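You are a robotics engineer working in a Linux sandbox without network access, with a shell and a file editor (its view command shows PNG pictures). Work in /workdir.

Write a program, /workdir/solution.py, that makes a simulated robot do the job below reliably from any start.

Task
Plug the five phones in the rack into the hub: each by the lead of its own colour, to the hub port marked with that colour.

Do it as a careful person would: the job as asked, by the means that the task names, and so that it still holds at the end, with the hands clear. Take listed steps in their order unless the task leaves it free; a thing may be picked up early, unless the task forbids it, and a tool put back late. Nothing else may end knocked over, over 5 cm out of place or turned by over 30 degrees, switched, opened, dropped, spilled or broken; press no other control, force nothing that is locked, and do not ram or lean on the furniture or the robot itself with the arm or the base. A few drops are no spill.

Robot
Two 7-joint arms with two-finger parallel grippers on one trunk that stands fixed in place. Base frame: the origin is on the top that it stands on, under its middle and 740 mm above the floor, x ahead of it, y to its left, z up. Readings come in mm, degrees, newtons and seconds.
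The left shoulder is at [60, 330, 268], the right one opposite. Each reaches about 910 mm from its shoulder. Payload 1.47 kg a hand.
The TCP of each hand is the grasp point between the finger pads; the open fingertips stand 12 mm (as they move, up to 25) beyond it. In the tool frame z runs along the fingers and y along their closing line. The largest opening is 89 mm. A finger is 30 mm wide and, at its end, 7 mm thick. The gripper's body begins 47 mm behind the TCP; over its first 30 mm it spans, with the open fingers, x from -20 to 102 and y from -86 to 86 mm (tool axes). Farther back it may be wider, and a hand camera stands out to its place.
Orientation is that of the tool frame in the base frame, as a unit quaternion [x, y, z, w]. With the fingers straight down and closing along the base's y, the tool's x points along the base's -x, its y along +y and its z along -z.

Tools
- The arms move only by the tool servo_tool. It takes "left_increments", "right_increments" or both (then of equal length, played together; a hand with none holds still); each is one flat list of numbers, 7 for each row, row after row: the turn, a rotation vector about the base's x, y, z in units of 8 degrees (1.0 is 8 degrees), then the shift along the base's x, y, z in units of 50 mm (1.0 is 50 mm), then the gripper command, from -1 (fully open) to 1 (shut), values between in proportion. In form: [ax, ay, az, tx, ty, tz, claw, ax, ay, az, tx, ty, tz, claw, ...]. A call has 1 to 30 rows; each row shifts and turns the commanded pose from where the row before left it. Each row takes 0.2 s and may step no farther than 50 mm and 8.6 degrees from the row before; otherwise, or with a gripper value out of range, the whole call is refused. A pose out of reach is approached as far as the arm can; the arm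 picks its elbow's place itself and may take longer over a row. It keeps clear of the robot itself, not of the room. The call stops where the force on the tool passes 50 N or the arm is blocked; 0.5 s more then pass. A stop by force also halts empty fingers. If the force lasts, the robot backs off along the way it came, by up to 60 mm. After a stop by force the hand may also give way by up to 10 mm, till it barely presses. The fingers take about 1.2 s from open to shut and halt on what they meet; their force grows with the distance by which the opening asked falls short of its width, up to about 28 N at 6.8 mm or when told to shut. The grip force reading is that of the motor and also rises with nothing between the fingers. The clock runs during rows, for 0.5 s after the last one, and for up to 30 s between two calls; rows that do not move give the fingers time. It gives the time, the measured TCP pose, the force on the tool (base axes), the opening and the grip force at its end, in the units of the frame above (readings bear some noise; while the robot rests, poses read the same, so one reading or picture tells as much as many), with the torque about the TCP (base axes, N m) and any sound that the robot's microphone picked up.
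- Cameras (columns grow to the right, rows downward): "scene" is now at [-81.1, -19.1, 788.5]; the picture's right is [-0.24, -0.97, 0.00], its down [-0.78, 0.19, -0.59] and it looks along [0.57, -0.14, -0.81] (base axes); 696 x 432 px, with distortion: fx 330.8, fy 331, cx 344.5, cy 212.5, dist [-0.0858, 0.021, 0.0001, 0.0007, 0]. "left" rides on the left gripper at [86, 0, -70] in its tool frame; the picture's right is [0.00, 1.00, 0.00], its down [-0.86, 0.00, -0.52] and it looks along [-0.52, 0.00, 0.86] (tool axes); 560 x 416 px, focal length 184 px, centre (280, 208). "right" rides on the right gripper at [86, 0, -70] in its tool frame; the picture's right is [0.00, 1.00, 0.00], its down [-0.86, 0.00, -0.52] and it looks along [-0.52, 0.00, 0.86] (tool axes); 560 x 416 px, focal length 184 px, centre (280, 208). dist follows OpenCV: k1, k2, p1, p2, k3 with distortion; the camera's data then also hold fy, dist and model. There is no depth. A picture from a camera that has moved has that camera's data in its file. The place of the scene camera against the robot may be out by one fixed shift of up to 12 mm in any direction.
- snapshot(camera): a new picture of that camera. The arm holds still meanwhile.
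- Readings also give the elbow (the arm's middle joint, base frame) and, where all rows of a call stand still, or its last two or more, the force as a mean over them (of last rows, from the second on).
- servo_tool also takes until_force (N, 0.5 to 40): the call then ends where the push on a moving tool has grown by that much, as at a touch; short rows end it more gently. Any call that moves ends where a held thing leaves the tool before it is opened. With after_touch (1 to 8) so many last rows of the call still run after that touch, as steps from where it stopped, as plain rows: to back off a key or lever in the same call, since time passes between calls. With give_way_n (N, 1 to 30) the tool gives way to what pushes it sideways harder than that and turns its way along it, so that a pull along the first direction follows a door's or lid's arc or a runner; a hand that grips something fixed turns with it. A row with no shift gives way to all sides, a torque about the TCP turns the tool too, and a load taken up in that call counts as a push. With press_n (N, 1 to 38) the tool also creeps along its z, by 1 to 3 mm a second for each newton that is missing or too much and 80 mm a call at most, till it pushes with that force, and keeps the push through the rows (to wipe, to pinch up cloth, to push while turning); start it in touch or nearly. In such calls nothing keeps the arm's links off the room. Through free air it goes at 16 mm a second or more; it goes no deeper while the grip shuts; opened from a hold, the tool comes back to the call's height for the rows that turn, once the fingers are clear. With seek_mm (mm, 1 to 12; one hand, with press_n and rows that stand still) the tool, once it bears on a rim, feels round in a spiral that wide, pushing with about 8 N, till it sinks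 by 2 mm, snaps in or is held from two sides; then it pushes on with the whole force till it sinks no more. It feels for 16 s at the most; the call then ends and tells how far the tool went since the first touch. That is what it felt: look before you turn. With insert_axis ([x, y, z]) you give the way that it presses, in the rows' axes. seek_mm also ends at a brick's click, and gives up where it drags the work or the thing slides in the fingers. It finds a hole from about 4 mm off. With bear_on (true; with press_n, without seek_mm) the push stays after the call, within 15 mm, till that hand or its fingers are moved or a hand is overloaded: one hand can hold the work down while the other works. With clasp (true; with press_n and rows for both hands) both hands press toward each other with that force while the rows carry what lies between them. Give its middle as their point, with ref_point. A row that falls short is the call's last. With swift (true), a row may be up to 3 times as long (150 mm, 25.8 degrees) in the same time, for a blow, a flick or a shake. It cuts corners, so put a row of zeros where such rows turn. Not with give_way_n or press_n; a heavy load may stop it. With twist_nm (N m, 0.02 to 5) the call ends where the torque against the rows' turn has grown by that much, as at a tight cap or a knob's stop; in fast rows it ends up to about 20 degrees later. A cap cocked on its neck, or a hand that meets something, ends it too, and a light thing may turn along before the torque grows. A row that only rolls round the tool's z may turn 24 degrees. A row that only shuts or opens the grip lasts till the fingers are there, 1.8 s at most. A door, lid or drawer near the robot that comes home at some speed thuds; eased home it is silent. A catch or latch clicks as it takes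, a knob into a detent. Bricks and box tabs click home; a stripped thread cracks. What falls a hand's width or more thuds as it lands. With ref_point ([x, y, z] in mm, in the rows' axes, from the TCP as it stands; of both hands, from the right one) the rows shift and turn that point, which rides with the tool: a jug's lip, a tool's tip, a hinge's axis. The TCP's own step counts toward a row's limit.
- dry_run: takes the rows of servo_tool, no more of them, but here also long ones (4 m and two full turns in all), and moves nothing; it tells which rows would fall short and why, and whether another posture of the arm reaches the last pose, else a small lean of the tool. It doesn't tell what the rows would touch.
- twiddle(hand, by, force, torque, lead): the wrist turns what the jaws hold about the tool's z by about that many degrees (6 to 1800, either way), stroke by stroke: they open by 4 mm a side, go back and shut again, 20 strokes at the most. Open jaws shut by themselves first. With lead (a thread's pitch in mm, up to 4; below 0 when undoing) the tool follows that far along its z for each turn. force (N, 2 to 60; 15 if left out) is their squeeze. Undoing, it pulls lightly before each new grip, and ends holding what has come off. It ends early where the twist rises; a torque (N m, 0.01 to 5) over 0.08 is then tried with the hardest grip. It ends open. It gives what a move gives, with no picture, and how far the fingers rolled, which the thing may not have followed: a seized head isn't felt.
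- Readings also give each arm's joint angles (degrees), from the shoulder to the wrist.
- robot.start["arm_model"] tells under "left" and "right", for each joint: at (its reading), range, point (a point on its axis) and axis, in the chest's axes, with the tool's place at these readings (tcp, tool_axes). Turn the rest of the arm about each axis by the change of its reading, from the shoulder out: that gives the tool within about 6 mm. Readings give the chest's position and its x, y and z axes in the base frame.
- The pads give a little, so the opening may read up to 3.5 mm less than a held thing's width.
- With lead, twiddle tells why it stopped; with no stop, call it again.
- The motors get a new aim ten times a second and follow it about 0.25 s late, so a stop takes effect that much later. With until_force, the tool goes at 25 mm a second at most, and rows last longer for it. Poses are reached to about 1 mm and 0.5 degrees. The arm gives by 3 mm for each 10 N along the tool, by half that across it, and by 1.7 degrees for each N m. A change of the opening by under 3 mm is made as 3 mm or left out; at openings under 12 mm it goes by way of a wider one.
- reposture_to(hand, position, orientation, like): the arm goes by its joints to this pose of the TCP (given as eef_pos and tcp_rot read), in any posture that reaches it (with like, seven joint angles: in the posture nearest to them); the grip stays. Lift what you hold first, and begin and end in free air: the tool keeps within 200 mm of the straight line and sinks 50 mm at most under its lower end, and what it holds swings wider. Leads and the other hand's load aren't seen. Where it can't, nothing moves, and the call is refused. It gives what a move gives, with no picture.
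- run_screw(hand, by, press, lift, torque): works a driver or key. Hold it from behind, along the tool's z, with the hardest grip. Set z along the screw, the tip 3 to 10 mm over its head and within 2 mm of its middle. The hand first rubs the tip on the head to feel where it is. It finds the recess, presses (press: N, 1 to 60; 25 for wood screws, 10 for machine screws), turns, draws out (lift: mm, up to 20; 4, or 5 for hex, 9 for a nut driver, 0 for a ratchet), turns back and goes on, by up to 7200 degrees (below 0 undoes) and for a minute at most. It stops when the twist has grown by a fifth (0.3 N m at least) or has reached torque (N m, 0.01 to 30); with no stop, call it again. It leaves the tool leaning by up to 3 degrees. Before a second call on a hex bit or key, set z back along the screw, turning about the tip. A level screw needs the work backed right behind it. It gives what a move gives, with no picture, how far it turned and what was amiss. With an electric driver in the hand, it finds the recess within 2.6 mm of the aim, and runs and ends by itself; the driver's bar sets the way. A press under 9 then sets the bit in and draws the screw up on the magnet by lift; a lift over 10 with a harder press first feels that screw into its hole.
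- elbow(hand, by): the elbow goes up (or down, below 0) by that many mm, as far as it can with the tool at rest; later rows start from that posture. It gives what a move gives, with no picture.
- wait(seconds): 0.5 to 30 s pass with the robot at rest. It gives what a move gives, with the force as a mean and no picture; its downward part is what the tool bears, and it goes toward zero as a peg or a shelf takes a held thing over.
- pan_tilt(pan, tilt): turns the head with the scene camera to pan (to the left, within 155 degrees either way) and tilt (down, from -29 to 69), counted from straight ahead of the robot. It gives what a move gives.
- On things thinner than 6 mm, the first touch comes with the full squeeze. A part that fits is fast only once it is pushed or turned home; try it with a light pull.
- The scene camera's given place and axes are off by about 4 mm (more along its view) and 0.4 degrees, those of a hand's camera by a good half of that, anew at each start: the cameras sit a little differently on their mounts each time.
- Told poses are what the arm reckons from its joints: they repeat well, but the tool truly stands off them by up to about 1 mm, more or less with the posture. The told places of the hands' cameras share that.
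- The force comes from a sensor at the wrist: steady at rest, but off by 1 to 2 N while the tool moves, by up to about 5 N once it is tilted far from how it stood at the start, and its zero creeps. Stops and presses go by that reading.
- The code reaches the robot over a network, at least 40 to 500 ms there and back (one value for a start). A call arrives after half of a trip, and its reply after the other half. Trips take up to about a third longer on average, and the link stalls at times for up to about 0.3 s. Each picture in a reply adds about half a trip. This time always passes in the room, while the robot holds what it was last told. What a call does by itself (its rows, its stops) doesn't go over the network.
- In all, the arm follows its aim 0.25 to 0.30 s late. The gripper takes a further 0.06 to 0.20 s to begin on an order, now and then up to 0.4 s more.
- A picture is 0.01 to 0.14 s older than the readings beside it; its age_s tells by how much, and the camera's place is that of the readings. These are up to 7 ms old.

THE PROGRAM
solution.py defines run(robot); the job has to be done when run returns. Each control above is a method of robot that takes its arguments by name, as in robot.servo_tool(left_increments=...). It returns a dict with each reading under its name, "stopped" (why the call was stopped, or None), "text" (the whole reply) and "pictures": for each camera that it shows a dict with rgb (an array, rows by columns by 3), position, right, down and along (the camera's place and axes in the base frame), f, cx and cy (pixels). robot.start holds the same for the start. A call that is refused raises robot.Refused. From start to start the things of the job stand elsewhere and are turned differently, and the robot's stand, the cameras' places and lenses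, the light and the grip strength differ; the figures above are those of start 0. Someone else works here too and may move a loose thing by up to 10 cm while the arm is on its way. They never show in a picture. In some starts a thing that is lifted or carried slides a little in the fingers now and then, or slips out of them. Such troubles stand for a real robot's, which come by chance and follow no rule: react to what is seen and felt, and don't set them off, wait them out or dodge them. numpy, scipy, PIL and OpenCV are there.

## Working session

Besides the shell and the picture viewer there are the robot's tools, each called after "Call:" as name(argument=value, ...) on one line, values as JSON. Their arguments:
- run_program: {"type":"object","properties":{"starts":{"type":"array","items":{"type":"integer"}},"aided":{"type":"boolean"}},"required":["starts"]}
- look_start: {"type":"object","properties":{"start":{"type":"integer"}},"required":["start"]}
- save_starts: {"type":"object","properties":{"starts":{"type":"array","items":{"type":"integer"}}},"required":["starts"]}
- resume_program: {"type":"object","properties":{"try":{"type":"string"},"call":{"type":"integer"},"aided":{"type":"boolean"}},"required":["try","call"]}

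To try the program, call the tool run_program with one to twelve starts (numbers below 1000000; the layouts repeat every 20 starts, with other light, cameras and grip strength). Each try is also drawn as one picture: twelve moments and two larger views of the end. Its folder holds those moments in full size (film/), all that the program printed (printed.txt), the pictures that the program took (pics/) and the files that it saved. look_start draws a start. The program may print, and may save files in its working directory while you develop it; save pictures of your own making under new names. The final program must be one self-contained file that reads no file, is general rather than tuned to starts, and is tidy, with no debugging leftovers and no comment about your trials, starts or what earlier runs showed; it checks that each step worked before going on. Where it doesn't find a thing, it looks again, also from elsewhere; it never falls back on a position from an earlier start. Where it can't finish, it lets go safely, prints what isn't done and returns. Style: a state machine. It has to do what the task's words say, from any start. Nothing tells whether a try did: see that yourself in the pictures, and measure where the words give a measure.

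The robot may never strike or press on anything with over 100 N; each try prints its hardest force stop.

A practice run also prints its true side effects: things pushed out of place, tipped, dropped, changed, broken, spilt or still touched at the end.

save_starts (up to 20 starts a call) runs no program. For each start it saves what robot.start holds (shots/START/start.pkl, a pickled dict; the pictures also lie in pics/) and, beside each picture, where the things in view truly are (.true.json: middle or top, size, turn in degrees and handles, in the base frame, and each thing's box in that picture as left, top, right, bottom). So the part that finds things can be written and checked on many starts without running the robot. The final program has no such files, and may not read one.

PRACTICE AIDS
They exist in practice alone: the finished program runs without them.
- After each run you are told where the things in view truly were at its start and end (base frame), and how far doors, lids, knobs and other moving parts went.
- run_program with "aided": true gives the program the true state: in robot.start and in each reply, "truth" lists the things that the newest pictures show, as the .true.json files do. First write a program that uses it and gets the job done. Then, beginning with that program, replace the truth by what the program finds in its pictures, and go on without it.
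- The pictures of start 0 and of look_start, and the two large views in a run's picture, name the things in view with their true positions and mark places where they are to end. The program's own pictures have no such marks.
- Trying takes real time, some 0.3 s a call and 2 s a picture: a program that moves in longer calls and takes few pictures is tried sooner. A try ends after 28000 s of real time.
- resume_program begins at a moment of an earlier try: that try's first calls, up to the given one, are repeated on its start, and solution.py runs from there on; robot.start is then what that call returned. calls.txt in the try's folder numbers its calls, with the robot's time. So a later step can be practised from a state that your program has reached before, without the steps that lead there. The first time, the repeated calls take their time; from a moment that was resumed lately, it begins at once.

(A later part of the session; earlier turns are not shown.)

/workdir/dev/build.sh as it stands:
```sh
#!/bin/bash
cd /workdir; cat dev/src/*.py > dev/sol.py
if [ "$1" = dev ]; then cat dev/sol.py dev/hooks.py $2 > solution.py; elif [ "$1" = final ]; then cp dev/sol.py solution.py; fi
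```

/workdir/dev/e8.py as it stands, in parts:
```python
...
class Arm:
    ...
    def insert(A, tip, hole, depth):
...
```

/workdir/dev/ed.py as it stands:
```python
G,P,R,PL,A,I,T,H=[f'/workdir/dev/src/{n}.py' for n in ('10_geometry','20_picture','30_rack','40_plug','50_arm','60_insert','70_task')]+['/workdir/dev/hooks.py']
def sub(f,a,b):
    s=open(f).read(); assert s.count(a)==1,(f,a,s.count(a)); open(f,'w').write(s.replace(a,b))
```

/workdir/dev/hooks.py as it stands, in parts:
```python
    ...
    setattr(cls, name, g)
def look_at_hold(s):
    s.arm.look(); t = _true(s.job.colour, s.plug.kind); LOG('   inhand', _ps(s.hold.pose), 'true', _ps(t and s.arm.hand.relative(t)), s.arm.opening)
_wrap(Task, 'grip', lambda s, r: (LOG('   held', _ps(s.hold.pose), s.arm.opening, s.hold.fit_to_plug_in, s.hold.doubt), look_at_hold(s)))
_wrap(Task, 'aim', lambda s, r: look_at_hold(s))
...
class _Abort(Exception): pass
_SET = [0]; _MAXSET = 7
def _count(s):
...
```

```bash
cd /workdir; awk '/FAULT miss/{f=1} f' runs/027_start56/log.txt | grep -v "landing\|rack \|inhand" | cut -c1-190 | head -150
```

```text
[409 528s]   FAULT miss ('yellow', 'small')
[409 528s]   PRINT Setback in PUSH: injected miss
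[409 528s] RECOVER yellow small r [535.9  69.9  70.6] [ 48  40 -10  87   9  54  23]
[411 530s] PUT_DOWN yellow small r [545.6  71.3  69.6] [ 47  42 -10  84   9  55  23]
[416 547s] FIND yellow small r [ 617.3 -100.9  168.2] [  15   29   10   88   -6   64 -100]
[420 552s]    plug small [614.1 -97.1   4.4] [98 -2  0] 0.05 true [614.6 -96.5   6. ] [97  0  0] other None
[420 552s] INSPECT yellow small r [598.5 -30.1 211. ] [35 30 -8 79  4 71 27]
[428 563s]    plug small [614.4 -96.4   6.7] [97  1 30] 0.05 true [614.6 -96.5   6. ] [97  0  0] other None
[428 563s] GRIP yellow small r [613.6 -90.3  51. ] [ 21  38   3  94  -2  48 -72]
[435 571s]    held [ -8.7  -0.  -18.5] [0 1 0] 14.5 False 1.5
[436 571s] PUT_DOWN yellow small r [612.5 -88.2  45.6] [ 21  38   3  94  -3  48 -71]
[441 588s] FIND yellow small r [ 615.8 -104.3  170.8] [   4   30   22   89  -12   64 -154]
[445 594s]    plug small [ 616.7 -103.2   10.4] [128   0  -1] 0.03 true [ 615.8 -103.3    7.2] [130   4   0] other None
[445 594s] INSPECT yellow small r [597.4 -34.5 210.2] [30 29 -1 80  0 71 29]
[453 605s]    plug small [ 615.8 -103.1    7.9] [126   6  39] 0.06 true [ 615.8 -103.3    7.2] [130   4   0] other None
[453 605s] GRIP yellow small r [612.5 -98.3  53.2] [ 12  38  12  95 -10  49 -97]
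[460 614s]    held [ -8.3  -0.  -17.7] [0 2 0] 14.5 False 1.5
[461 614s] PUT_DOWN yellow small r [611.  -97.5  46.5] [ 12  38  12  96 -11  47 -97]
[466 630s] FIND yellow small r [ 608.9 -113.8  170.1] [  -1   29   28   92  -15   63 -153]
[470 636s]    plug small [ 609.3 -111.9   11.2] [131   5   1] 0.04 true [ 607.6 -111.5    7.4] [133   7   0] other None
[470 636s] INSPECT yellow small r [588.8 -43.8 210.2] [24 27  5 84 -2 69 30]
[479 648s]    plug small [ 607.9 -111.6    7.9] [130   9  25] 0.05 true [ 607.6 -111.5    7.4] [133   7   0] other None
[479 648s] GRIP yellow small r [ 604.2 -106.6   52.8] [  6  36  19  98 -15  48 -98]
[485 656s]    held [ -8.2  -0.  -18. ] [0 2 0] 14.5 False 1.5
[486 656s] PUT_DOWN yellow small r [ 603.7 -106.4   45.7] [  8  37  17  99 -14  47 -98]
[491 672s] FIND yellow small r [ 616.6 -103.5  170.2] [  -2   32   32   88  -18   65 -150]
[495 679s]    plug small [ 617.6 -101.8    6.3] [138   6   2] 0.04 true [ 617.4 -101.7    6.4] [139   7   0] other None
[495 679s] INSPECT yellow small r [597.  -34.2 210.5] [24 29  6 80 -3 71 31]
[503 690s]    plug small [ 617.3 -101.5    6.3] [138   7  11] 0.06 true [ 617.4 -101.7    6.4] [139   7   0] other None
[503 690s] GRIP yellow small r [613.  -96.9  51.4] [   4   39   22   95  -18   50 -104]
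[509 698s]    held [ -9.3   0.  -21.4] [0 2 0] 13.3 True 0.9
[510 698s] CARRY yellow small r [612.2 -96.3  47.5] [   4   40   22   95  -19   49 -104]
[512 708s] AIM yellow small r [533.7  71.8  71.7] [37 40  4 85 -2 56 29]
[514 708s]    socket (0.0, 2.0)
[515 708s] PUSH yellow small r [539.7  70.8  69.9] [37 41  4 84 -2 57 29]
[529 721s]    probe [ 0.2 -0.2] False touch [-3.1  0.1  0.3] end [-5.1  3.3  3.8] rest [ 6.4  1.2 -0.1] F 0.2:1 -1.3:1 -2.7:2 -3.1:5 -3.5:8 -3.8:10 -4.3:13 -4.7:14 -5.1:18
[549 739s]    probe [-1.3  0. ] False touch [-6.  -1.4 -0.4] end [-9.7 -2.2  1.5] rest [ 3.8  2.1 -2.3] F -4.5:-0 -5.0:2 -6.0:5 -6.5:7 -6.9:9 -7.6:11 -8.1:13 -8.7:16 -8.8:19 -9.1:22 -9.2:22 
[550 741s]   PRINT Setback in PUSH: the plug went in without clicking home
[550 741s] RECOVER yellow small r [518.5  65.2  70.6] [37 37  4 91 -2 54 30]
[552 744s] PUT_DOWN yellow small r [527.9  67.2  71. ] [37 39  4 88 -2 55 30]
[557 761s] FIND yellow small r [ 615.2 -104.2  170.1] [   0   30   28   89  -16   64 -110]
[561 766s]    plug small [ 613.1 -100.8    7.5] [107  -5  -7] 0.06 true [613.  -99.7   8.1] [107   2   0] other None
[561 766s] INSPECT yellow small r [596.5 -34.6 210.3] [22 29  9 80 -5 71 32]
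[570 777s]    plug small [ 612.6 -101.5    5.6] [103   1  23] 0.12 true [613.  -99.7   8.1] [107   2   0] other None
[570 777s] GRIP yellow small r [611.6 -95.5  50. ] [  8  38  18  95 -15  48 -72]
[576 785s]    held [ -8.7   0.  -21.1] [0 1 0] 7.5 False 0.9
[577 785s] PUT_DOWN yellow small r [611.1 -93.3  45.1] [  8  39  18  95 -15  48 -70]
[582 801s] FIND yellow small r [ 607.7 -114.6  169.3] [  -8   31   38   92  -20   64 -149]
[586 808s]    plug small [ 606.5 -113.9    8.4] [134   1 -31] 0.06 true [ 606.  -114.2    8.2] [149   4   0] other None
[586 808s] INSPECT yellow small r [587.4 -45.  209.5] [19 27 12 85 -6 69 32]
[594 819s]    plug small [ 606.6 -113.2   10.6] [134  -8 -50] 0.16 true [ 606.  -114.2    8.2] [149   4   0] other None
[594 819s] GRIP yellow small r [ 602.5 -109.2   56.7] [   0   37   26   99  -20   49 -100]
[601 828s]    held [ -8.5   0.  -16.6] [ 0 -8  0] 7.5 False 1.5
[602 828s] PUT_DOWN yellow small r [ 600.5 -106.3   47.6] [  1  38  25  99 -20  48 -99]
[607 844s] FIND yellow small r [ 616.7 -102.4  169.9] [  -7   34   38   88  -22   66 -148]
[611 850s]    plug small [616.1 -99.3   9.7] [140   0 -14] 0.09 true [615.2 -98.9   8.2] [144   3   0] other None
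[611 850s] INSPECT yellow small r [596.1 -29.5 209.9] [21 30 11 80 -6 71 32]
[620 863s]    plug small [ 616.4 -100.7    6.2] [136   7  28] 0.17 true [615.2 -98.9   8.2] [144   3   0] other None
[620 863s] GRIP yellow small r [612.1 -96.5  49.3] [   1   40   26   95  -22   50 -102]
[629 874s]    held [ -7.7   0.  -20.5] [0 2 0] 7.5 False 0.9
[630 874s] PUT_DOWN yellow small r [612.2 -96.1  46.7] [   2   41   26   94  -22   50 -100]
[635 890s] FIND yellow small r [ 616.4 -103.1  168.9] [  -7   34   38   88  -22   66 -149]
[639 896s]    plug small [ 614.  -101.9    5.9] [140   4   7] 0.11 true [ 614.  -101.2    8.2] [149   4   0] other None
[639 896s] INSPECT yellow small r [598.5 -33.1 209.8] [21 30 11 79 -6 71 32]
[647 908s]    plug small [ 614.7 -103.     6.9] [137   6  31] 0.19 true [ 614.  -101.2    8.2] [149   4   0] other None
[647 908s] GRIP yellow small r [610.  -97.9  49.9] [   1   40   27   95  -22   50 -104]
[653 917s]    held [ -9.1   0.  -20.6] [0 2 0] 7.5 False 0.9
[654 917s] PUT_DOWN yellow small r [609.1 -98.2  46.6] [   1   40   26   96  -22   49 -101]
[659 933s] FIND yellow small r [ 611.5 -107.3  170.2] [  -8   32   39   90  -22   66 -149]
[663 940s]    plug small [ 611.7 -104.    11.6] [142   0 -26] 0.08 true [ 610.  -104.3    8.3] [150   5   0] other None
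[663 940s] INSPECT yellow small r [593.2 -37.9 209.9] [19 29 12 82 -6 70 33]
[671 952s]    plug small [ 610.7 -103.6   11.1] [140  -9 -52] 0.16 true [ 610.  -104.3    8.3] [150   5   0] other None
[671 952s] GRIP yellow small r [607.2 -99.4  55.3] [   0   39   28   96  -22   50 -104]
[678 960s]    held [ -7.9   0.  -17. ] [ 0 -8  0] 7.5 False 1.5
[679 960s] PUT_DOWN yellow small r [604.2 -98.5  48.5] [   0   39   27   97  -23   49 -103]
[684 977s] FIND red flat r [ 617.6 -100.1  169.5] [  -8   35   41   87  -24   67 -146]
[688 983s]    plug flat [ 570.6 -327.5    9.4] [-179    0    3] 0.04 true [ 571.  -327.1    9. ] [-179    0    0] other [ 290.8 -334.4    5.4] [ 2 12 -3]
[688 983s] INSPECT red flat r [ 452.3 -259.6  311.1] [-26 -18  31 119   9  77   2]
[697 997s]    plug flat [ 571.2 -327.3    8.9] [-178    1    0] 0.04 true [ 571.  -327.1    9. ] [-179    0    0] other [ 290.8 -334.4    5.4] [ 2 12 -3]
[697 997s] GRIP red flat r [ 564.8 -328.5   53.2] [ 22  23 -22 120  14  39 169]
[703 1004s]    held [ -7.5   0.  -21. ] [0 1 0] 15.9 True 0.9
[704 1004s]   FAULT drop ('red', 'flat')
[704 1004s] CARRY red flat r [ 563.1 -327.9   50.6] [ 22  23 -22 120  14  39 169]
[709 1018s]   FAULT dropped at [550.6  -2.1 247.7] [ 162.4 -161.7  247.7]
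[710 1019s]   HEARD thud
[711 1021s]   PRINT Setback in CARRY: the right arm was held up
[711 1021s] RECOVER red flat r [550.6  -2.2 247.9] [ 38  20   6  92 -29  68  94]
[713 1023s] FIND red flat r [550.6  -2.1 247.9] [ 38  20   6  92 -29  68  94]
[717 1027s]    plug small [512.9   6.8  30.8] [-112  -14    0] 0.19 true [623.4 -70.4  17.4] [135  77   0] other [622.9 -78.5   0.4] [-96 -16  -3]
[717 1027s] INSPECT red flat r [567.2  65.8 309.5] [32 42 13 43 -9 96 41]
[720 1032s]   PRINT Setback in INSPECT: the red plug is not where it was seen
[720 1032s] RECOVER red flat r [576.8  29.2 115.6] [ 39  38  -6  83   4  60 145]
[723 1036s] FIND red flat r [576.4  28.3 170.3] [ 39  34  -6  80   4  66 145]
[727 1041s]    plug flat [499.3  12.    5.9] [-36  -7   6] 0.17 true [513.6   9.6  32. ] [-31  82   0] other [619.9 -75.5   7.7] [-148  -37    4]
[727 1041s] INSPECT red flat r [588.   33.3 309.2] [30 40 10 48 -7 93 37]
[732 1049s]   PRINT Setback in INSPECT: the red plug is not where it was seen
[732 1049s] RECOVER red flat r [640.7  -1.3  93. ] [ 38  49 -13  69  10  64 172]
[735 1053s] FIND red flat r [640.7  -1.5 170. ] [ 38  44 -14  63  10  73 173]
[739 1060s]    plug flat [508.1   9.7  18.7] [-34  22   1] 0.20 true [513.6   9.6  32. ] [-31  82   0] other [620.8 -75.7  11.4] [-142  -34    3]
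[739 1060s] INSPECT red flat r [579.7  38.2 309.5] [30 38 10 49 -6 93 38]
[747 1071s]    plug flat [512.3   9.3  32.5] [ -7  19 -38] 0.22 true [513.6   9.6  32. ] [-31  82   0] other [620.8 -75.7  11.4] [-142  -34    3]
[747 1071s] GRIP red flat r [518.6   8.3 115.6] [ 30  26   8 101  -4  53  43]
[749 1076s]   STOP stopped in row 10 (right hand): the force on the tool changed by as much as was asked; the commanded pose now lies on the row's line, as far along as the tool got
[749 1076s]   PRINT Setback in GRIP: the right arm was held up
[749 1076s] RECOVER red flat r [508.9   9.8  84.3] [ 40  22   0 117 -24  32  67]
[752 1079s] FIND red flat r [508.1   9.6 168.9] [ 31  21   7 100  -3  59  47]
[760 1086s]    plug flat [508.9  11.9  29.7] [-13  -1  -3] 0.10 true [513.8  10.5  30.9] [-30  79   0] other None
[760 1086s] INSPECT red flat r [598.1  26.1 309.8] [31 41  6 45 -4 94 35]
[768 1098s]    plug flat [511.1  10.3  29.9] [55 35 60] 0.19 true [513.8  10.5  30.9] [-30  79   0] other None
[768 1098s] GRIP red flat r [514.   15.9 114.6] [ 26  27  13 101  -7  53 -13]
[770 1102s]   STOP stopped in row 9 (right hand): the force on the tool changed by as much as was asked; the commanded pose now lies on the row's line, as far along as the tool got
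[770 1102s]   PRINT Setback in GRIP: the right arm was held up
[770 1102s] RECOVER red flat r [507.1   5.8  83.7] [ 16  20  20 127   6  13 -27]
[773 1105s] FIND red flat r [507.    4.7 169. ] [ 26  20  13 101  -6  59 -14]
[777 1109s]    plug small [515.4  10.5  29. ] [ 16 -12  -5] 0.12 true [665.6 -91.6   6. ] [43  0  0] other [659.7 -94.9   6.4] [-151    0  -23]
[777 1109s] INSPECT red flat r [527.8  82.3 310.7] [37 33  8 58 -4 89 44]
[786 1122s]    plug small [659.4 -95.3  10. ] [-151  -13  -58] 0.15 true [665.6 -91.6   6. ] [43  0  0] other [515.4  10.5  29. ] [ 16 -12  -5]
[786 1122s] GRIP red flat r [654.1 -98.   54.5] [ 35  46 -19  82  17  55 164]
[792 1131s]    held [ -9.   -0.  -17.4] [  0 -13   0] 7.5 False 1.5
[793 1131s] PUT_DOWN red flat r [651.7 -99.7  46.8] [ 35  46 -19  84  17  53 162]
[801 1168s] FIND red flat r [ 274.7 -142.7  170.3] [ 68 -38 -26 157 -18  59 -45]
[805 1172s]    plug small [240.6  98.2   6.5] [-149   -7   -2] 0.05 true [ 281.6 -157.3    6. ] [-41   0   0] other [ 275.8 -154.1    2.8] [142  -5  -2]
[805 1172s] INSPECT red flat r [267.9  67.2 309.9] [ 58  -6   4 110   1  76  62]
[822 1202s]    plug small [ 276.3 -152.6    5.9] [138   0  19] 0.06 true [ 281.6 -157.3    6. ] [-41   0   0] other [243.1  99.9   8.4] [-143   -7  -31]
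[822 1202s] GRIP red flat r [ 272.3 -148.2   51.2] [ 44 -15  -4 167  -2  28 -96]
[828 1210s]    held [ -7.9   0.  -24.1] [0 0 0] 12.8 False 0.9
[829 1210s] PUT_DOWN red flat r [ 273.  -143.7   48.6] [ 44 -14  -4 166  -1  27 -96]
[837 1243s] FIND red flat r [ 274.1 -141.5  170.4] [ 34 -34   7 157   5  57 -64]
[841 1248s]    plug small [256.4  98.5   6.5] [-129  -11   -2] 0.05 true [ 279.3 -157.9    8.5] [-65  26   0] other [ 274.6 -155.6    1.4] [119  18  -2]
[841 1248s] INSPECT red flat r [268.7  65.6 310.5] [ 14  -9  44 110   7  76  56]
[858 1280s]    plug small [ 276.4 -152.8    8. ] [116  26   0] 0.07 true [ 279.3 -157.9    8.5] [-65  26   0] other [258.   98.4  12.3] [-125  -15   51]
[858 1280s] GRIP red flat r [ 273.2 -147.3   52.9] [  -9  -24   58  165   38   35 -102]
[864 1288s]    held [ -8.4  -0.  -18.3] [0 4 0] 12.5 False 0.9
[865 1288s] PUT_DOWN red flat r [ 275.7 -152.8   49.4] [  -6  -22   54  166   34   32 -100]
[873 1322s] FIND red flat r [ 274.  -141.4  170. ] [ -6 -46  44 155  34  66 -89]
[878 1329s]    plug small [260.3  93.4   6.9] [-120    2    1] 0.07 true [ 278.7 -157.     8.7] [-76  29   0] other [ 277.8 -150.4   11.7] [102  32   4]
[878 1329s] INSPECT red flat r [267.9  66.6 308.8] [ 57  -6   5 110   0  76  62]
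[887 1341s]    plug small [ 277.  -151.5    8.9] [104  31   0] 0.09 true [ 278.7 -157.     8.7] [-76  29   0] other [260.3  93.4   6.9] [-120    2    1]
[887 1341s] GRIP red flat r [ 275.6 -145.2   54.1] [ 69 -17 -33 166 -18  30 -51]
[893 1350s]    held [ -8.6  -0.  -16.6] [0 9 0] 12.5 False 0.9
[894 1350s] PUT_DOWN red flat r [ 276.8 -150.3   49.1] [ 67 -16 -31 166 -18  29 -51]
[902 1383s] FIND red flat r [ 275.6 -141.1  169.9] [ 61 -35 -19 157 -13  58 -49]
[906 1388s]    plug small [261.6  90.1  14. ] [-117    9   -3] 0.07 true [ 278.6 -156.9    9.8] [-78  31   0] other [ 276.2 -153.7    3.9] [106  24   0]
[906 1388s] INSPECT red flat r [267.5  65.5 309.6] [ 49  -6  13 110   1  76  61]
[924 1419s]    plug small [ 277.2 -151.8    9.4] [103  31  -2] 0.09 true [ 278.6 -156.9    9.8] [-78  31   0] other [261.2  91.1  12.4] [-120  -13   55]
[924 1419s] GRIP red flat r [ 275.9 -145.1   54.9] [ -9 -24  57 164  37  35 -89]
[930 1428s]    held [ -7.9   0.  -17.1] [0 9 0] 12.5 False 0.9
[932 1428s]   PRINT aborted
[932 1428s]   PRINT real 2614 cpu 42 sim 1428 calls 932 probes 10
```

```bash
cd /workdir
python - <<'E'
import sys; sys.path.insert(0,'dev')
from ed import *
sub(H,"def look_at_hold(s):\n","def look_at_hold(s):\n    if not _S.T: return\n")
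sub(H,"_SET = [0]; _MAXSET = 7","_SET = [0]; _MAXSET = 25")
E
bash dev/build.sh dev; grep -h "STOP\|HEARD" runs/027_start5[347]/log.txt | cut -c1-150
```

```text
[47 87s]   HEARD thud
```

Call:
run_program(starts=[100,101,102,103,104,105,106,107,108,109,110,111])

```text
start 100: the program ran to its end; ended at 730 s after 498 calls; force stops 0; side effects: none; picture: runs/028_start100/film.png
truly, at the start (base frame, mm): green lead middle [516.0, -419.0, 7.0]; green flat plug middle [374.0, -432.0, 9.0], turned 96.0 degrees; green small plug middle [657.0, -405.0, 9.0], turned -85.0 degrees; red lead middle [501.0, -382.0, 7.0]; red flat plug middle [644.0, -368.0, 9.0], turned -85.0 degrees; red small plug middle [360.0, -395.0, 9.0], turned 95.0 degrees; purple lead middle [508.0, -343.0, 7.0]; purple flat plug middle [365.0, -357.0, 9.0], turned 96.0 degrees; purple small plug middle [649.0, -330.0, 9.0], turned -85.0 degrees; blue lead middle [492.0, -306.0, 7.0]; blue flat plug middle [634.0, -293.0, 9.0], turned -85.0 degrees; blue small plug middle [351.0, -320.0, 9.0], turned 95.0 degrees; yellow lead middle [498.0, -268.0, 7.0]; yellow flat plug middle [355.0, -281.0, 9.0], turned 96.0 degrees; yellow small plug middle [639.0, -254.0, 9.0], turned -85.0 degrees; flashing hub middle [334.0, 61.0, 86.0], turned 95.0 degrees
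truly, at the end (base frame, mm): green lead middle [471.0, 145.0, 44.0]; green flat plug middle [367.0, 168.0, 88.0], turned 96.0 degrees; green small plug middle [456.0, 71.0, 49.0], turned 96.0 degrees; red lead middle [484.0, -22.0, 56.0]; red flat plug middle [380.0, 12.0, 88.0], turned 95.0 degrees; red small plug middle [471.0, -105.0, 49.0], turned 95.0 degrees; purple lead middle [469.0, 168.0, 56.0]; purple flat plug middle [371.0, 115.0, 88.0], turned 94.0 degrees; purple small plug middle [442.0, 247.0, 49.0], turned 96.0 degrees; blue lead middle [477.0, 92.0, 46.0]; blue flat plug middle [376.0, 64.0, 88.0], turned 93.0 degrees; blue small plug middle [449.0, 159.0, 49.0], turned 94.0 degrees; yellow lead middle [481.0, 3.0, 44.0]; yellow flat plug middle [384.0, -39.0, 88.0], turned 96.0 degrees; yellow small plug middle [464.0, -18.0, 49.0], turned 95.0 degrees; blue staff t-shirt middle [127.0, 552.0, 44.0], its own corners (two of the hem, then the upper outer ends) [[135.0, 458.0, 3.0], [108.0, 562.0, 2.0], [256.0, 471.0, 12.0], [68.0, 483.0, 1.0]], the middle of its top edge [159.0, 662.0, 4.0], 12% lying open
All five phones are plugged into the hub.
real 1449 cpu 21 sim 729 calls 498 probes 11

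start 101: the program ran to its end; ended at 816 s after 480 calls; force stops 0; side effects: none; picture: runs/028_start101/film.png
truly, at the start (base frame, mm): green lead middle [473.0, -380.0, 7.0]; green flat plug middle [329.0, -384.0, 9.0], turned 92.0 degrees; green small plug middle [614.0, -376.0, 9.0], turned -88.0 degrees; red lead middle [460.0, -342.0, 7.0]; red flat plug middle [603.0, -338.0, 9.0], turned -88.0 degrees; red small plug middle [319.0, -346.0, 9.0], turned 92.0 degrees; purple lead middle [470.0, -304.0, 7.0]; purple flat plug middle [326.0, -308.0, 9.0], turned 92.0 degrees; purple small plug middle [611.0, -300.0, 9.0], turned -88.0 degrees; blue lead middle [456.0, -266.0, 7.0]; blue flat plug middle [599.0, -262.0, 9.0], turned -88.0 degrees; blue small plug middle [314.0, -270.0, 9.0], turned 92.0 degrees; yellow lead middle [465.0, -228.0, 7.0]; yellow flat plug middle [321.0, -232.0, 9.0], turned 92.0 degrees; yellow small plug middle [606.0, -224.0, 9.0], turned -88.0 degrees; cased phone middle [371.0, -59.0, 49.0], turned 80.0 degrees
truly, at the end (base frame, mm): green lead middle [517.0, 168.0, 44.0]; green flat plug middle [423.0, 217.0, 88.0], turned 81.0 degrees; green small plug middle [484.0, 100.0, 49.0], turned 82.0 degrees; red lead middle [486.0, 2.0, 56.0]; red flat plug middle [395.0, 63.0, 88.0], turned 80.0 degrees; red small plug middle [452.0, -74.0, 49.0], turned 79.0 degrees; purple lead middle [522.0, 190.0, 56.0]; purple flat plug middle [414.0, 165.0, 88.0], turned 77.0 degrees; purple small plug middle [516.0, 273.0, 49.0], turned 81.0 degrees; blue lead middle [513.0, 114.0, 50.0]; blue flat plug middle [404.0, 114.0, 88.0], turned 77.0 degrees; blue small plug middle [500.0, 186.0, 49.0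], turned 79.0 degrees; yellow lead middle [490.0, 28.0, 44.0]; yellow flat plug middle [385.0, 12.0, 88.0], turned 80.0 degrees; yellow small plug middle [468.0, 13.0, 49.0], turned 79.0 degrees; cased phone middle [433.0, 288.0, 49.0], turned 80.0 degrees
All five phones are plugged into the hub.
real 1589 cpu 20 sim 815 calls 480 probes 10

start 102: the program ran to its end; ended at 681 s after 514 calls; force stops 0; side effects: none; picture: runs/028_start102/film.png
truly, at the start (base frame, mm): green lead middle [439.0, -373.0, 7.0]; green flat plug middle [296.0, -363.0, 9.0], turned 86.0 degrees; green small plug middle [580.0, -384.0, 9.0], turned -94.0 degrees; red lead middle [430.0, -334.0, 7.0]; red flat plug middle [573.0, -345.0, 9.0], turned -94.0 degrees; red small plug middle [289.0, -324.0, 9.0], turned 86.0 degrees; purple lead middle [444.0, -298.0, 7.0]; purple flat plug middle [301.0, -287.0, 9.0], turned 86.0 degrees; purple small plug middle [585.0, -308.0, 9.0], turned -94.0 degrees; blue lead middle [434.0, -258.0, 7.0]; blue flat plug middle [577.0, -269.0, 9.0], turned -94.0 degrees; blue small plug middle [293.0, -248.0, 9.0], turned 86.0 degrees; yellow lead middle [447.0, -222.0, 7.0]; yellow flat plug middle [304.0, -211.0, 9.0], turned 86.0 degrees; yellow small plug middle [588.0, -232.0, 9.0], turned -94.0 degrees; flashing hub middle [344.0, 128.0, 86.0], turned 83.0 degrees
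truly, at the end (base frame, mm): green lead middle [494.0, 182.0, 44.0]; green flat plug middle [397.0, 226.0, 88.0], turned 85.0 degrees; green small plug middle [465.0, 113.0, 49.0], turned 84.0 degrees; red lead middle [474.0, 15.0, 56.0]; red flat plug middle [378.0, 71.0, 88.0], turned 83.0 degrees; red small plug middle [444.0, -62.0, 49.0], turned 83.0 degrees; purple lead middle [497.0, 205.0, 56.0]; purple flat plug middle [391.0, 174.0, 88.0], turned 82.0 degrees; purple small plug middle [486.0, 288.0, 49.0], turned 83.0 degrees; blue lead middle [490.0, 129.0, 45.0]; blue flat plug middle [384.0, 122.0, 88.0], turned 82.0 degrees; blue small plug middle [476.0, 199.0, 49.0], turned 82.0 degrees; yellow lead middle [476.0, 42.0, 44.0]; yellow flat plug middle [372.0, 19.0, 88.0], turned 83.0 degrees; yellow small plug middle [454.0, 25.0, 49.0], turned 83.0 degrees; cased phone middle [403.0, 298.0, 49.0], turned 83.0 degrees
All five phones are plugged into the hub.
real 1437 cpu 21 sim 680 calls 514 probes 14

start 103: the program ran to its end; ended at 766 s after 488 calls; force stops 0; side effects: none; picture: runs/028_start103/film.png
truly, at the start (base frame, mm): green lead middle [502.0, -433.0, 7.0]; green flat plug middle [359.0, -434.0, 9.0], turned 90.0 degrees; green small plug middle [643.0, -432.0, 9.0], turned -90.0 degrees; red lead middle [490.0, -395.0, 7.0]; red flat plug middle [634.0, -394.0, 9.0], turned -90.0 degrees; red small plug middle [349.0, -396.0, 9.0], turned 90.0 degrees; purple lead middle [501.0, -357.0, 7.0]; purple flat plug middle [357.0, -358.0, 9.0], turned 90.0 degrees; purple small plug middle [642.0, -356.0, 9.0], turned -90.0 degrees; blue lead middle [488.0, -319.0, 7.0]; blue flat plug middle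 [631.0, -318.0, 9.0], turned -90.0 degrees; blue small plug middle [346.0, -320.0, 9.0], turned 90.0 degrees; yellow lead middle [498.0, -281.0, 7.0]; yellow flat plug middle [354.0, -282.0, 9.0], turned 90.0 degrees; yellow small plug middle [639.0, -280.0, 9.0], turned -90.0 degrees; flashing hub middle [386.0, 58.0, 86.0], turned 88.0 degrees
truly, at the end (base frame, mm): green lead middle [531.0, 125.0, 44.0]; green flat plug middle [431.0, 160.0, 88.0], turned 89.0 degrees; green small plug middle [509.0, 53.0, 49.0], turned 89.0 degrees; red lead middle [525.0, -43.0, 56.0]; red flat plug middle [426.0, 4.0, 88.0], turned 88.0 degrees; red small plug middle [502.0, -123.0, 49.0], turned 88.0 degrees; purple lead middle [533.0, 147.0, 55.0]; purple flat plug middle [430.0, 107.0, 88.0], turned 86.0 degrees; purple small plug middle [515.0, 228.0, 49.0], turned 88.0 degrees; blue lead middle [532.0, 71.0, 45.0]; blue flat plug middle [428.0, 56.0, 88.0], turned 86.0 degrees; blue small plug middle [512.0, 141.0, 49.0], turned 87.0 degrees; yellow lead middle [525.0, -18.0, 44.0]; yellow flat plug middle [424.0, -48.0, 88.0], turned 88.0 degrees; yellow small plug middle [505.0, -36.0, 49.0], turned 88.0 degrees; blue staff t-shirt middle [127.0, 552.0, 44.0], its own corners (two of the hem, then the upper outer ends) [[135.0, 458.0, 3.0], [108.0, 562.0, 2.0], [256.0, 471.0, 12.0], [68.0, 483.0, 1.0]], the middle of its top edge [159.0, 662.0, 4.0], 12% lying open
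All five phones are plugged into the hub.
real 1513 cpu 21 sim 765 calls 488 probes 10

start 104: the program ran to its end; ended at 1319 s after 825 calls; force stops 0; side effects: none; picture: runs/028_start104/film.png
truly, at the start (base frame, mm): green lead middle [439.0, -352.0, 7.0]; green flat plug middle [296.0, -355.0, 9.0], turned 91.0 degrees; green small plug middle [580.0, -348.0, 9.0], turned -89.0 degrees; red lead middle [426.0, -314.0, 7.0]; red flat plug middle [570.0, -310.0, 9.0], turned -89.0 degrees; red small plug middle [285.0, -317.0, 9.0], turned 91.0 degrees; purple lead middle [436.0, -276.0, 7.0]; purple flat plug middle [293.0, -279.0, 9.0], turned 91.0 degrees; purple small plug middle [577.0, -272.0, 9.0], turned -89.0 degrees; blue lead middle [422.0, -238.0, 7.0]; blue flat plug middle [566.0, -234.0, 9.0], turned -89.0 degrees; blue small plug middle [281.0, -241.0, 9.0], turned 91.0 degrees; yellow lead middle [432.0, -200.0, 7.0]; yellow flat plug middle [288.0, -203.0, 9.0], turned 91.0 degrees; yellow small plug middle [573.0, -196.0, 9.0], turned -89.0 degrees; flashing hub middle [376.0, 128.0, 86.0], turned 105.0 degrees
truly, at the end (base frame, mm): green lead middle [495.0, 235.0, 44.0]; green flat plug middle [389.0, 239.0, 88.0], turned 108.0 degrees; green small plug middle [494.0, 159.0, 49.0], turned 107.0 degrees; red lead middle [534.0, 70.0, 49.0]; red flat plug middle [429.0, 88.0, 88.0], turned 105.0 degrees; red small plug middle [539.0, -11.0, 49.0], turned 105.0 degrees; purple lead middle [489.0, 256.0, 56.0]; purple flat plug middle [402.0, 188.0, 88.0], turned 104.0 degrees; purple small plug middle [449.0, 329.0, 49.0], turned 105.0 degrees; blue lead middle [512.0, 183.0, 45.0]; blue flat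 plug middle [416.0, 137.0, 88.0], turned 102.0 degrees; blue small plug middle [472.0, 243.0, 49.0], turned 103.0 degrees; yellow lead middle [543.0, -6.0, 35.0]; yellow flat plug middle [442.0, 37.0, 88.0], turned 103.0 degrees; cased phone middle [368.0, 308.0, 49.0], turned 105.0 degrees; cased phone middle [390.0, 222.0, 49.0], turned 105.0 degrees
Setback in PUSH: the socket was not found by touch
Not plugged in: the yellow lead to its phone
real 2878 cpu 30 sim 1318 calls 825 probes 23

start 105: the program ran to its end; ended at 729 s after 496 calls; force stops 0; side effects: none; picture: runs/028_start105/film.png
truly, at the start (base frame, mm): green lead middle [501.0, -424.0, 7.0]; green flat plug middle [357.0, -421.0, 9.0], turned 89.0 degrees; green small plug middle [642.0, -428.0, 9.0], turned -91.0 degrees; red lead middle [490.0, -386.0, 7.0]; red flat plug middle [633.0, -389.0, 9.0], turned -91.0 degrees; red small plug middle [349.0, -382.0, 9.0], turned 89.0 degrees; purple lead middle [502.0, -348.0, 7.0]; purple flat plug middle [358.0, -345.0, 9.0], turned 89.0 degrees; purple small plug middle [643.0, -352.0, 9.0], turned -91.0 degrees; blue lead middle [490.0, -310.0, 7.0]; blue flat plug middle [633.0, -313.0, 9.0], turned -91.0 degrees; blue small plug middle [348.0, -306.0, 9.0], turned 89.0 degrees; yellow lead middle [501.0, -272.0, 7.0]; yellow flat plug middle [357.0, -269.0, 9.0], turned 89.0 degrees; yellow small plug middle [642.0, -276.0, 9.0], turned -91.0 degrees; flashing hub middle [401.0, 82.0, 86.0], turned 80.0 degrees
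truly, at the end (base frame, mm): green lead middle [556.0, 131.0, 52.0]; green flat plug middle [460.0, 178.0, 88.0], turned 81.0 degrees; green small plug middle [522.0, 61.0, 49.0], turned 81.0 degrees; red lead middle [525.0, -37.0, 55.0]; red flat plug middle [433.0, 24.0, 88.0], turned 81.0 degrees; red small plug middle [491.0, -112.0, 49.0], turned 80.0 degrees; purple lead middle [559.0, 151.0, 56.0]; purple flat plug middle [451.0, 126.0, 88.0], turned 79.0 degrees; purple small plug middle [553.0, 234.0, 49.0], turned 80.0 degrees; blue lead middle [551.0, 75.0, 50.0]; blue flat plug middle [442.0, 74.0, 88.0], turned 76.0 degrees; blue small plug middle [537.0, 147.0, 49.0], turned 79.0 degrees; yellow lead middle [529.0, -11.0, 44.0]; yellow flat plug middle [424.0, -27.0, 88.0], turned 81.0 degrees; yellow small plug middle [507.0, -26.0, 49.0], turned 80.0 degrees; blue staff t-shirt middle [127.0, 552.0, 44.0], its own corners (two of the hem, then the upper outer ends) [[135.0, 458.0, 3.0], [108.0, 562.0, 2.0], [256.0, 471.0, 12.0], [68.0, 483.0, 1.0]], the middle of its top edge [159.0, 662.0, 4.0], 12% lying open
All five phones are plugged into the hub.
real 1489 cpu 21 sim 729 calls 496 probes 11

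start 106: the program ran to its end; ended at 647 s after 495 calls; force stops 0; side effects: none; picture: runs/028_start106/film.png
truly, at the start (base frame, mm): green lead middle [468.0, -418.0, 7.0]; green flat plug middle [325.0, -409.0, 9.0], turned 87.0 degrees; green small plug middle [610.0, -427.0, 9.0], turned -94.0 degrees; red lead middle [459.0, -379.0, 7.0]; red flat plug middle [602.0, -388.0, 9.0], turned -94.0 degrees; red small plug middle [318.0, -371.0, 9.0], turned 86.0 degrees; purple lead middle [473.0, -342.0, 7.0]; purple flat plug middle [329.0, -333.0, 9.0], turned 87.0 degrees; purple small plug middle [613.0, -351.0, 9.0], turned -94.0 degrees; blue lead middle [462.0, -303.0, 7.0]; blue flat plug middle [605.0, -312.0, 9.0], turned -94.0 degrees; blue small plug middle [321.0, -295.0, 9.0], turned 86.0 degrees; yellow lead middle [474.0, -266.0, 7.0]; yellow flat plug middle [331.0, -257.0, 9.0], turned 87.0 degrees; yellow small plug middle [615.0, -275.0, 9.0], turned -94.0 degrees; flashing hub middle [365.0, 60.0, 86.0], turned 88.0 degrees
truly, at the end (base frame, mm): green lead middle [511.0, 131.0, 49.0]; green flat plug middle [409.0, 163.0, 88.0], turned 90.0 degrees; green small plug middle [487.0, 56.0, 49.0], turned 89.0 degrees; red lead middle [505.0, -39.0, 56.0]; red flat plug middle [405.0, 7.0, 88.0], turned 89.0 degrees; red small plug middle [482.0, -119.0, 49.0], turned 88.0 degrees; purple lead middle [511.0, 152.0, 56.0]; purple flat plug middle [408.0, 111.0, 88.0], turned 88.0 degrees; purple small plug middle [492.0, 233.0, 49.0], turned 89.0 degrees; blue lead middle [511.0, 75.0, 47.0]; blue flat plug middle [406.0, 59.0, 88.0], turned 86.0 degrees; blue small plug middle [490.0, 145.0, 49.0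], turned 88.0 degrees; yellow lead middle [505.0, -13.0, 45.0]; yellow flat plug middle [403.0, -45.0, 88.0], turned 89.0 degrees; yellow small plug middle [485.0, -31.0, 49.0], turned 88.0 degrees; blue staff t-shirt middle [127.0, 552.0, 44.0], its own corners (two of the hem, then the upper outer ends) [[135.0, 458.0, 3.0], [108.0, 562.0, 2.0], [256.0, 471.0, 12.0], [68.0, 483.0, 1.0]], the middle of its top edge [159.0, 662.0, 4.0], 12% lying open
All five phones are plugged into the hub.
real 1383 cpu 20 sim 647 calls 495 probes 10

start 107: the program ran to its end; ended at 661 s after 488 calls; force stops 0; side effects: none; picture: runs/028_start107/film.png
truly, at the start (base frame, mm): green lead middle [464.0, -453.0, 7.0]; green flat plug middle [321.0, -449.0, 9.0], turned 88.0 degrees; green small plug middle [606.0, -457.0, 9.0], turned -92.0 degrees; red lead middle [454.0, -414.0, 7.0]; red flat plug middle [597.0, -419.0, 9.0], turned -92.0 degrees; red small plug middle [312.0, -410.0, 9.0], turned 88.0 degrees; purple lead middle [466.0, -377.0, 7.0]; purple flat plug middle [322.0, -373.0, 9.0], turned 88.0 degrees; purple small plug middle [607.0, -381.0, 9.0], turned -92.0 degrees; blue lead middle [454.0, -338.0, 7.0]; blue flat plug middle [597.0, -343.0, 9.0], turned -92.0 degrees; blue small plug middle [313.0, -334.0, 9.0], turned 88.0 degrees; yellow lead middle [465.0, -301.0, 7.0]; yellow flat plug middle [322.0, -297.0, 9.0], turned 88.0 degrees; yellow small plug middle [606.0, -305.0, 9.0], turned -92.0 degrees; flashing hub middle [357.0, 27.0, 86.0], turned 88.0 degrees
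truly, at the end (base frame, mm): green lead middle [503.0, 95.0, 44.0]; green flat plug middle [402.0, 130.0, 88.0], turned 89.0 degrees; green small plug middle [480.0, 23.0, 49.0], turned 89.0 degrees; red lead middle [497.0, -72.0, 55.0]; red flat plug middle [397.0, -26.0, 88.0], turned 88.0 degrees; red small plug middle [474.0, -153.0, 49.0], turned 88.0 degrees; purple lead middle [504.0, 118.0, 56.0]; purple flat plug middle [401.0, 77.0, 88.0], turned 87.0 degrees; purple small plug middle [486.0, 199.0, 49.0], turned 89.0 degrees; blue lead middle [503.0, 41.0, 46.0]; blue flat plug middle [399.0, 25.0, 88.0], turned 87.0 degrees; blue small plug middle [483.0, 111.0, 49.0], turned 88.0 degrees; yellow lead middle [496.0, -44.0, 52.0]; yellow flat plug middle [395.0, -78.0, 88.0], turned 88.0 degrees; yellow small plug middle [477.0, -65.0, 49.0], turned 88.0 degrees; blue staff t-shirt middle [77.0, 502.0, 44.0], its own corners (two of the hem, then the upper outer ends) [[85.0, 408.0, 3.0], [58.0, 512.0, 2.0], [206.0, 421.0, 12.0], [18.0, 433.0, 1.0]], the middle of its top edge [109.0, 612.0, 4.0], 12% lying open
All five phones are plugged into the hub.
real 1402 cpu 20 sim 661 calls 488 probes 10

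start 108: the program ran to its end; ended at 673 s after 535 calls; force stops 0; side effects: none; picture: runs/028_start108/film.png
truly, at the start (base frame, mm): green lead middle [507.0, -421.0, 7.0]; green flat plug middle [364.0, -418.0, 9.0], turned 89.0 degrees; green small plug middle [649.0, -424.0, 9.0], turned -91.0 degrees; red lead middle [496.0, -382.0, 7.0]; red flat plug middle [640.0, -385.0, 9.0], turned -91.0 degrees; red small plug middle [355.0, -380.0, 9.0], turned 89.0 degrees; purple lead middle [508.0, -345.0, 7.0]; purple flat plug middle [364.0, -342.0, 9.0], turned 89.0 degrees; purple small plug middle [649.0, -348.0, 9.0], turned -91.0 degrees; blue lead middle [496.0, -306.0, 7.0]; blue flat plug middle [639.0, -309.0, 9.0], turned -91.0 degrees; blue small plug middle [354.0, -304.0, 9.0], turned 89.0 degrees; yellow lead middle [506.0, -269.0, 7.0]; yellow flat plug middle [363.0, -266.0, 9.0], turned 89.0 degrees; yellow small plug middle [648.0, -271.0, 9.0], turned -91.0 degrees; flashing hub middle [404.0, 90.0, 86.0], turned 88.0 degrees
truly, at the end (base frame, mm): green lead middle [549.0, 158.0, 44.0]; green flat plug middle [449.0, 192.0, 88.0], turned 89.0 degrees; green small plug middle [526.0, 86.0, 49.0], turned 90.0 degrees; red lead middle [544.0, -10.0, 55.0]; red flat plug middle [443.0, 36.0, 88.0], turned 88.0 degrees; red small plug middle [520.0, -90.0, 49.0], turned 89.0 degrees; purple lead middle [550.0, 180.0, 56.0]; purple flat plug middle [447.0, 140.0, 88.0], turned 87.0 degrees; purple small plug middle [531.0, 262.0, 49.0], turned 88.0 degrees; blue lead middle [549.0, 104.0, 45.0]; blue flat plug middle [445.0, 88.0, 88.0], turned 87.0 degrees; blue small plug middle [529.0, 174.0, 49.0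], turned 87.0 degrees; yellow lead middle [543.0, 15.0, 44.0]; yellow flat plug middle [441.0, -16.0, 88.0], turned 89.0 degrees; yellow small plug middle [523.0, -3.0, 49.0], turned 88.0 degrees; blue staff t-shirt middle [127.0, 552.0, 44.0], its own corners (two of the hem, then the upper outer ends) [[135.0, 458.0, 3.0], [108.0, 562.0, 2.0], [256.0, 471.0, 12.0], [68.0, 483.0, 1.0]], the middle of its top edge [159.0, 662.0, 4.0], 12% lying open
All five phones are plugged into the hub.
real 1478 cpu 21 sim 673 calls 535 probes 13

start 109: the program ran to its end; ended at 876 s after 516 calls; force stops 0; side effects: none; picture: runs/028_start109/film.png
truly, at the start (base frame, mm): green lead middle [461.0, -372.0, 7.0]; green flat plug middle [318.0, -364.0, 9.0], turned 87.0 degrees; green small plug middle [602.0, -379.0, 9.0], turned -93.0 degrees; red lead middle [451.0, -333.0, 7.0]; red flat plug middle [595.0, -341.0, 9.0], turned -93.0 degrees; red small plug middle [310.0, -326.0, 9.0], turned 87.0 degrees; purple lead middle [464.0, -296.0, 7.0]; purple flat plug middle [321.0, -288.0, 9.0], turned 87.0 degrees; purple small plug middle [605.0, -303.0, 9.0], turned -93.0 degrees; blue lead middle [453.0, -257.0, 7.0]; blue flat plug middle [597.0, -265.0, 9.0], turned -93.0 degrees; blue small plug middle [312.0, -250.0, 9.0], turned 87.0 degrees; yellow lead middle [465.0, -220.0, 7.0]; yellow flat plug middle [322.0, -212.0, 9.0], turned 87.0 degrees; yellow small plug middle [606.0, -227.0, 9.0], turned -93.0 degrees; cased phone middle [379.0, -60.0, 49.0], turned 80.0 degrees
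truly, at the end (base frame, mm): green lead middle [523.0, 172.0, 52.0]; green flat plug middle [427.0, 216.0, 88.0], turned 83.0 degrees; green small plug middle [490.0, 100.0, 49.0], turned 84.0 degrees; red lead middle [494.0, 2.0, 55.0]; red flat plug middle [401.0, 62.0, 88.0], turned 81.0 degrees; red small plug middle [460.0, -74.0, 49.0], turned 80.0 degrees; purple lead middle [526.0, 190.0, 56.0]; purple flat plug middle [418.0, 164.0, 88.0], turned 78.0 degrees; purple small plug middle [519.0, 274.0, 49.0], turned 82.0 degrees; blue lead middle [519.0, 115.0, 51.0]; blue flat plug middle [410.0, 113.0, 88.0], turned 78.0 degrees; blue small plug middle [504.0, 187.0, 49.0], turned 80.0 degrees; yellow lead middle [497.0, 29.0, 44.0]; yellow flat plug middle [393.0, 11.0, 88.0], turned 83.0 degrees; yellow small plug middle [475.0, 13.0, 49.0], turned 80.0 degrees; cased phone middle [436.0, 287.0, 49.0], turned 81.0 degrees
All five phones are plugged into the hub.
real 1693 cpu 20 sim 876 calls 516 probes 12

start 110: the program ran to its end; ended at 804 s after 483 calls; force stops 0; side effects: none; picture: runs/028_start110/film.png
truly, at the start (base frame, mm): green lead middle [513.0, -352.0, 7.0]; green flat plug middle [370.0, -354.0, 9.0], turned 91.0 degrees; green small plug middle [655.0, -349.0, 9.0], turned -89.0 degrees; red lead middle [501.0, -314.0, 7.0]; red flat plug middle [644.0, -311.0, 9.0], turned -89.0 degrees; red small plug middle [359.0, -316.0, 9.0], turned 91.0 degrees; purple lead middle [511.0, -276.0, 7.0]; purple flat plug middle [368.0, -278.0, 9.0], turned 91.0 degrees; purple small plug middle [652.0, -273.0, 9.0], turned -89.0 degrees; blue lead middle [498.0, -238.0, 7.0]; blue flat plug middle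 [641.0, -235.0, 9.0], turned -89.0 degrees; blue small plug middle [356.0, -240.0, 9.0], turned 91.0 degrees; yellow lead middle [507.0, -200.0, 7.0]; yellow flat plug middle [363.0, -202.0, 9.0], turned 91.0 degrees; yellow small plug middle [648.0, -197.0, 9.0], turned -89.0 degrees; cased phone middle [395.0, -39.0, 49.0], turned 94.0 degrees
truly, at the end (base frame, mm): green lead middle [481.0, 216.0, 44.0]; green flat plug middle [378.0, 241.0, 88.0], turned 95.0 degrees; green small plug middle [466.0, 143.0, 49.0], turned 95.0 degrees; red lead middle [492.0, 49.0, 56.0]; red flat plug middle [388.0, 85.0, 88.0], turned 95.0 degrees; red small plug middle [478.0, -33.0, 49.0], turned 94.0 degrees; purple lead middle [480.0, 239.0, 56.0]; purple flat plug middle [381.0, 189.0, 88.0], turned 93.0 degrees; purple small plug middle [453.0, 318.0, 49.0], turned 94.0 degrees; blue lead middle [490.0, 164.0, 51.0]; blue flat plug middle [385.0, 137.0, 88.0], turned 93.0 degrees; blue small plug middle [460.0, 230.0, 49.0], turned 93.0 degrees; yellow lead middle [489.0, 74.0, 44.0]; yellow flat plug middle [392.0, 33.0, 88.0], turned 95.0 degrees; yellow small plug middle [472.0, 54.0, 49.0], turned 94.0 degrees; cased phone middle [370.0, 312.0, 49.0], turned 94.0 degrees
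All five phones are plugged into the hub.
real 1579 cpu 21 sim 804 calls 483 probes 10

start 111: the program ran to its end; ended at 821 s after 503 calls; force stops 0; side effects: none; picture: runs/028_start111/film.png
truly, at the start (base frame, mm): green lead middle [480.0, -412.0, 7.0]; green flat plug middle [337.0, -400.0, 9.0], turned 85.0 degrees; green small plug middle [621.0, -424.0, 9.0], turned -95.0 degrees; red lead middle [471.0, -373.0, 7.0]; red flat plug middle [614.0, -385.0, 9.0], turned -95.0 degrees; red small plug middle [331.0, -362.0, 9.0], turned 85.0 degrees; purple lead middle [486.0, -336.0, 7.0]; purple flat plug middle [342.0, -325.0, 9.0], turned 85.0 degrees; purple small plug middle [626.0, -348.0, 9.0], turned -95.0 degrees; blue lead middle [476.0, -297.0, 7.0]; blue flat plug middle [619.0, -309.0, 9.0], turned -95.0 degrees; blue small plug middle [335.0, -286.0, 9.0], turned 85.0 degrees; yellow lead middle [489.0, -260.0, 7.0]; yellow flat plug middle [346.0, -249.0, 9.0], turned 85.0 degrees; yellow small plug middle [629.0, -272.0, 9.0], turned -95.0 degrees; flashing hub middle [345.0, 58.0, 86.0], turned 102.0 degrees
truly, at the end (base frame, mm): green lead middle [471.0, 158.0, 44.0]; green flat plug middle [365.0, 169.0, 88.0], turned 103.0 degrees; green small plug middle [465.0, 83.0, 49.0], turned 102.0 degrees; red lead middle [503.0, -6.0, 55.0]; red flat plug middle [396.0, 15.0, 88.0], turned 102.0 degrees; red small plug middle [500.0, -89.0, 49.0], turned 102.0 degrees; purple lead middle [466.0, 180.0, 56.0]; purple flat plug middle [375.0, 117.0, 88.0], turned 101.0 degrees; purple small plug middle [430.0, 255.0, 49.0], turned 102.0 degrees; blue lead middle [484.0, 106.0, 46.0]; blue flat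 plug middle [386.0, 66.0, 88.0], turned 100.0 degrees; blue small plug middle [448.0, 169.0, 49.0], turned 101.0 degrees; yellow lead middle [498.0, 18.0, 44.0]; yellow flat plug middle [407.0, -35.0, 88.0], turned 102.0 degrees; yellow small plug middle [483.0, -4.0, 49.0], turned 102.0 degrees; blue staff t-shirt middle [127.0, 552.0, 44.0], its own corners (two of the hem, then the upper outer ends) [[135.0, 458.0, 3.0], [108.0, 562.0, 2.0], [256.0, 471.0, 12.0], [68.0, 483.0, 1.0]], the middle of its top edge [159.0, 662.0, 4.0], 12% lying open
All five phones are plugged into the hub.
real 1691 cpu 20 sim 820 calls 503 probes 13
```

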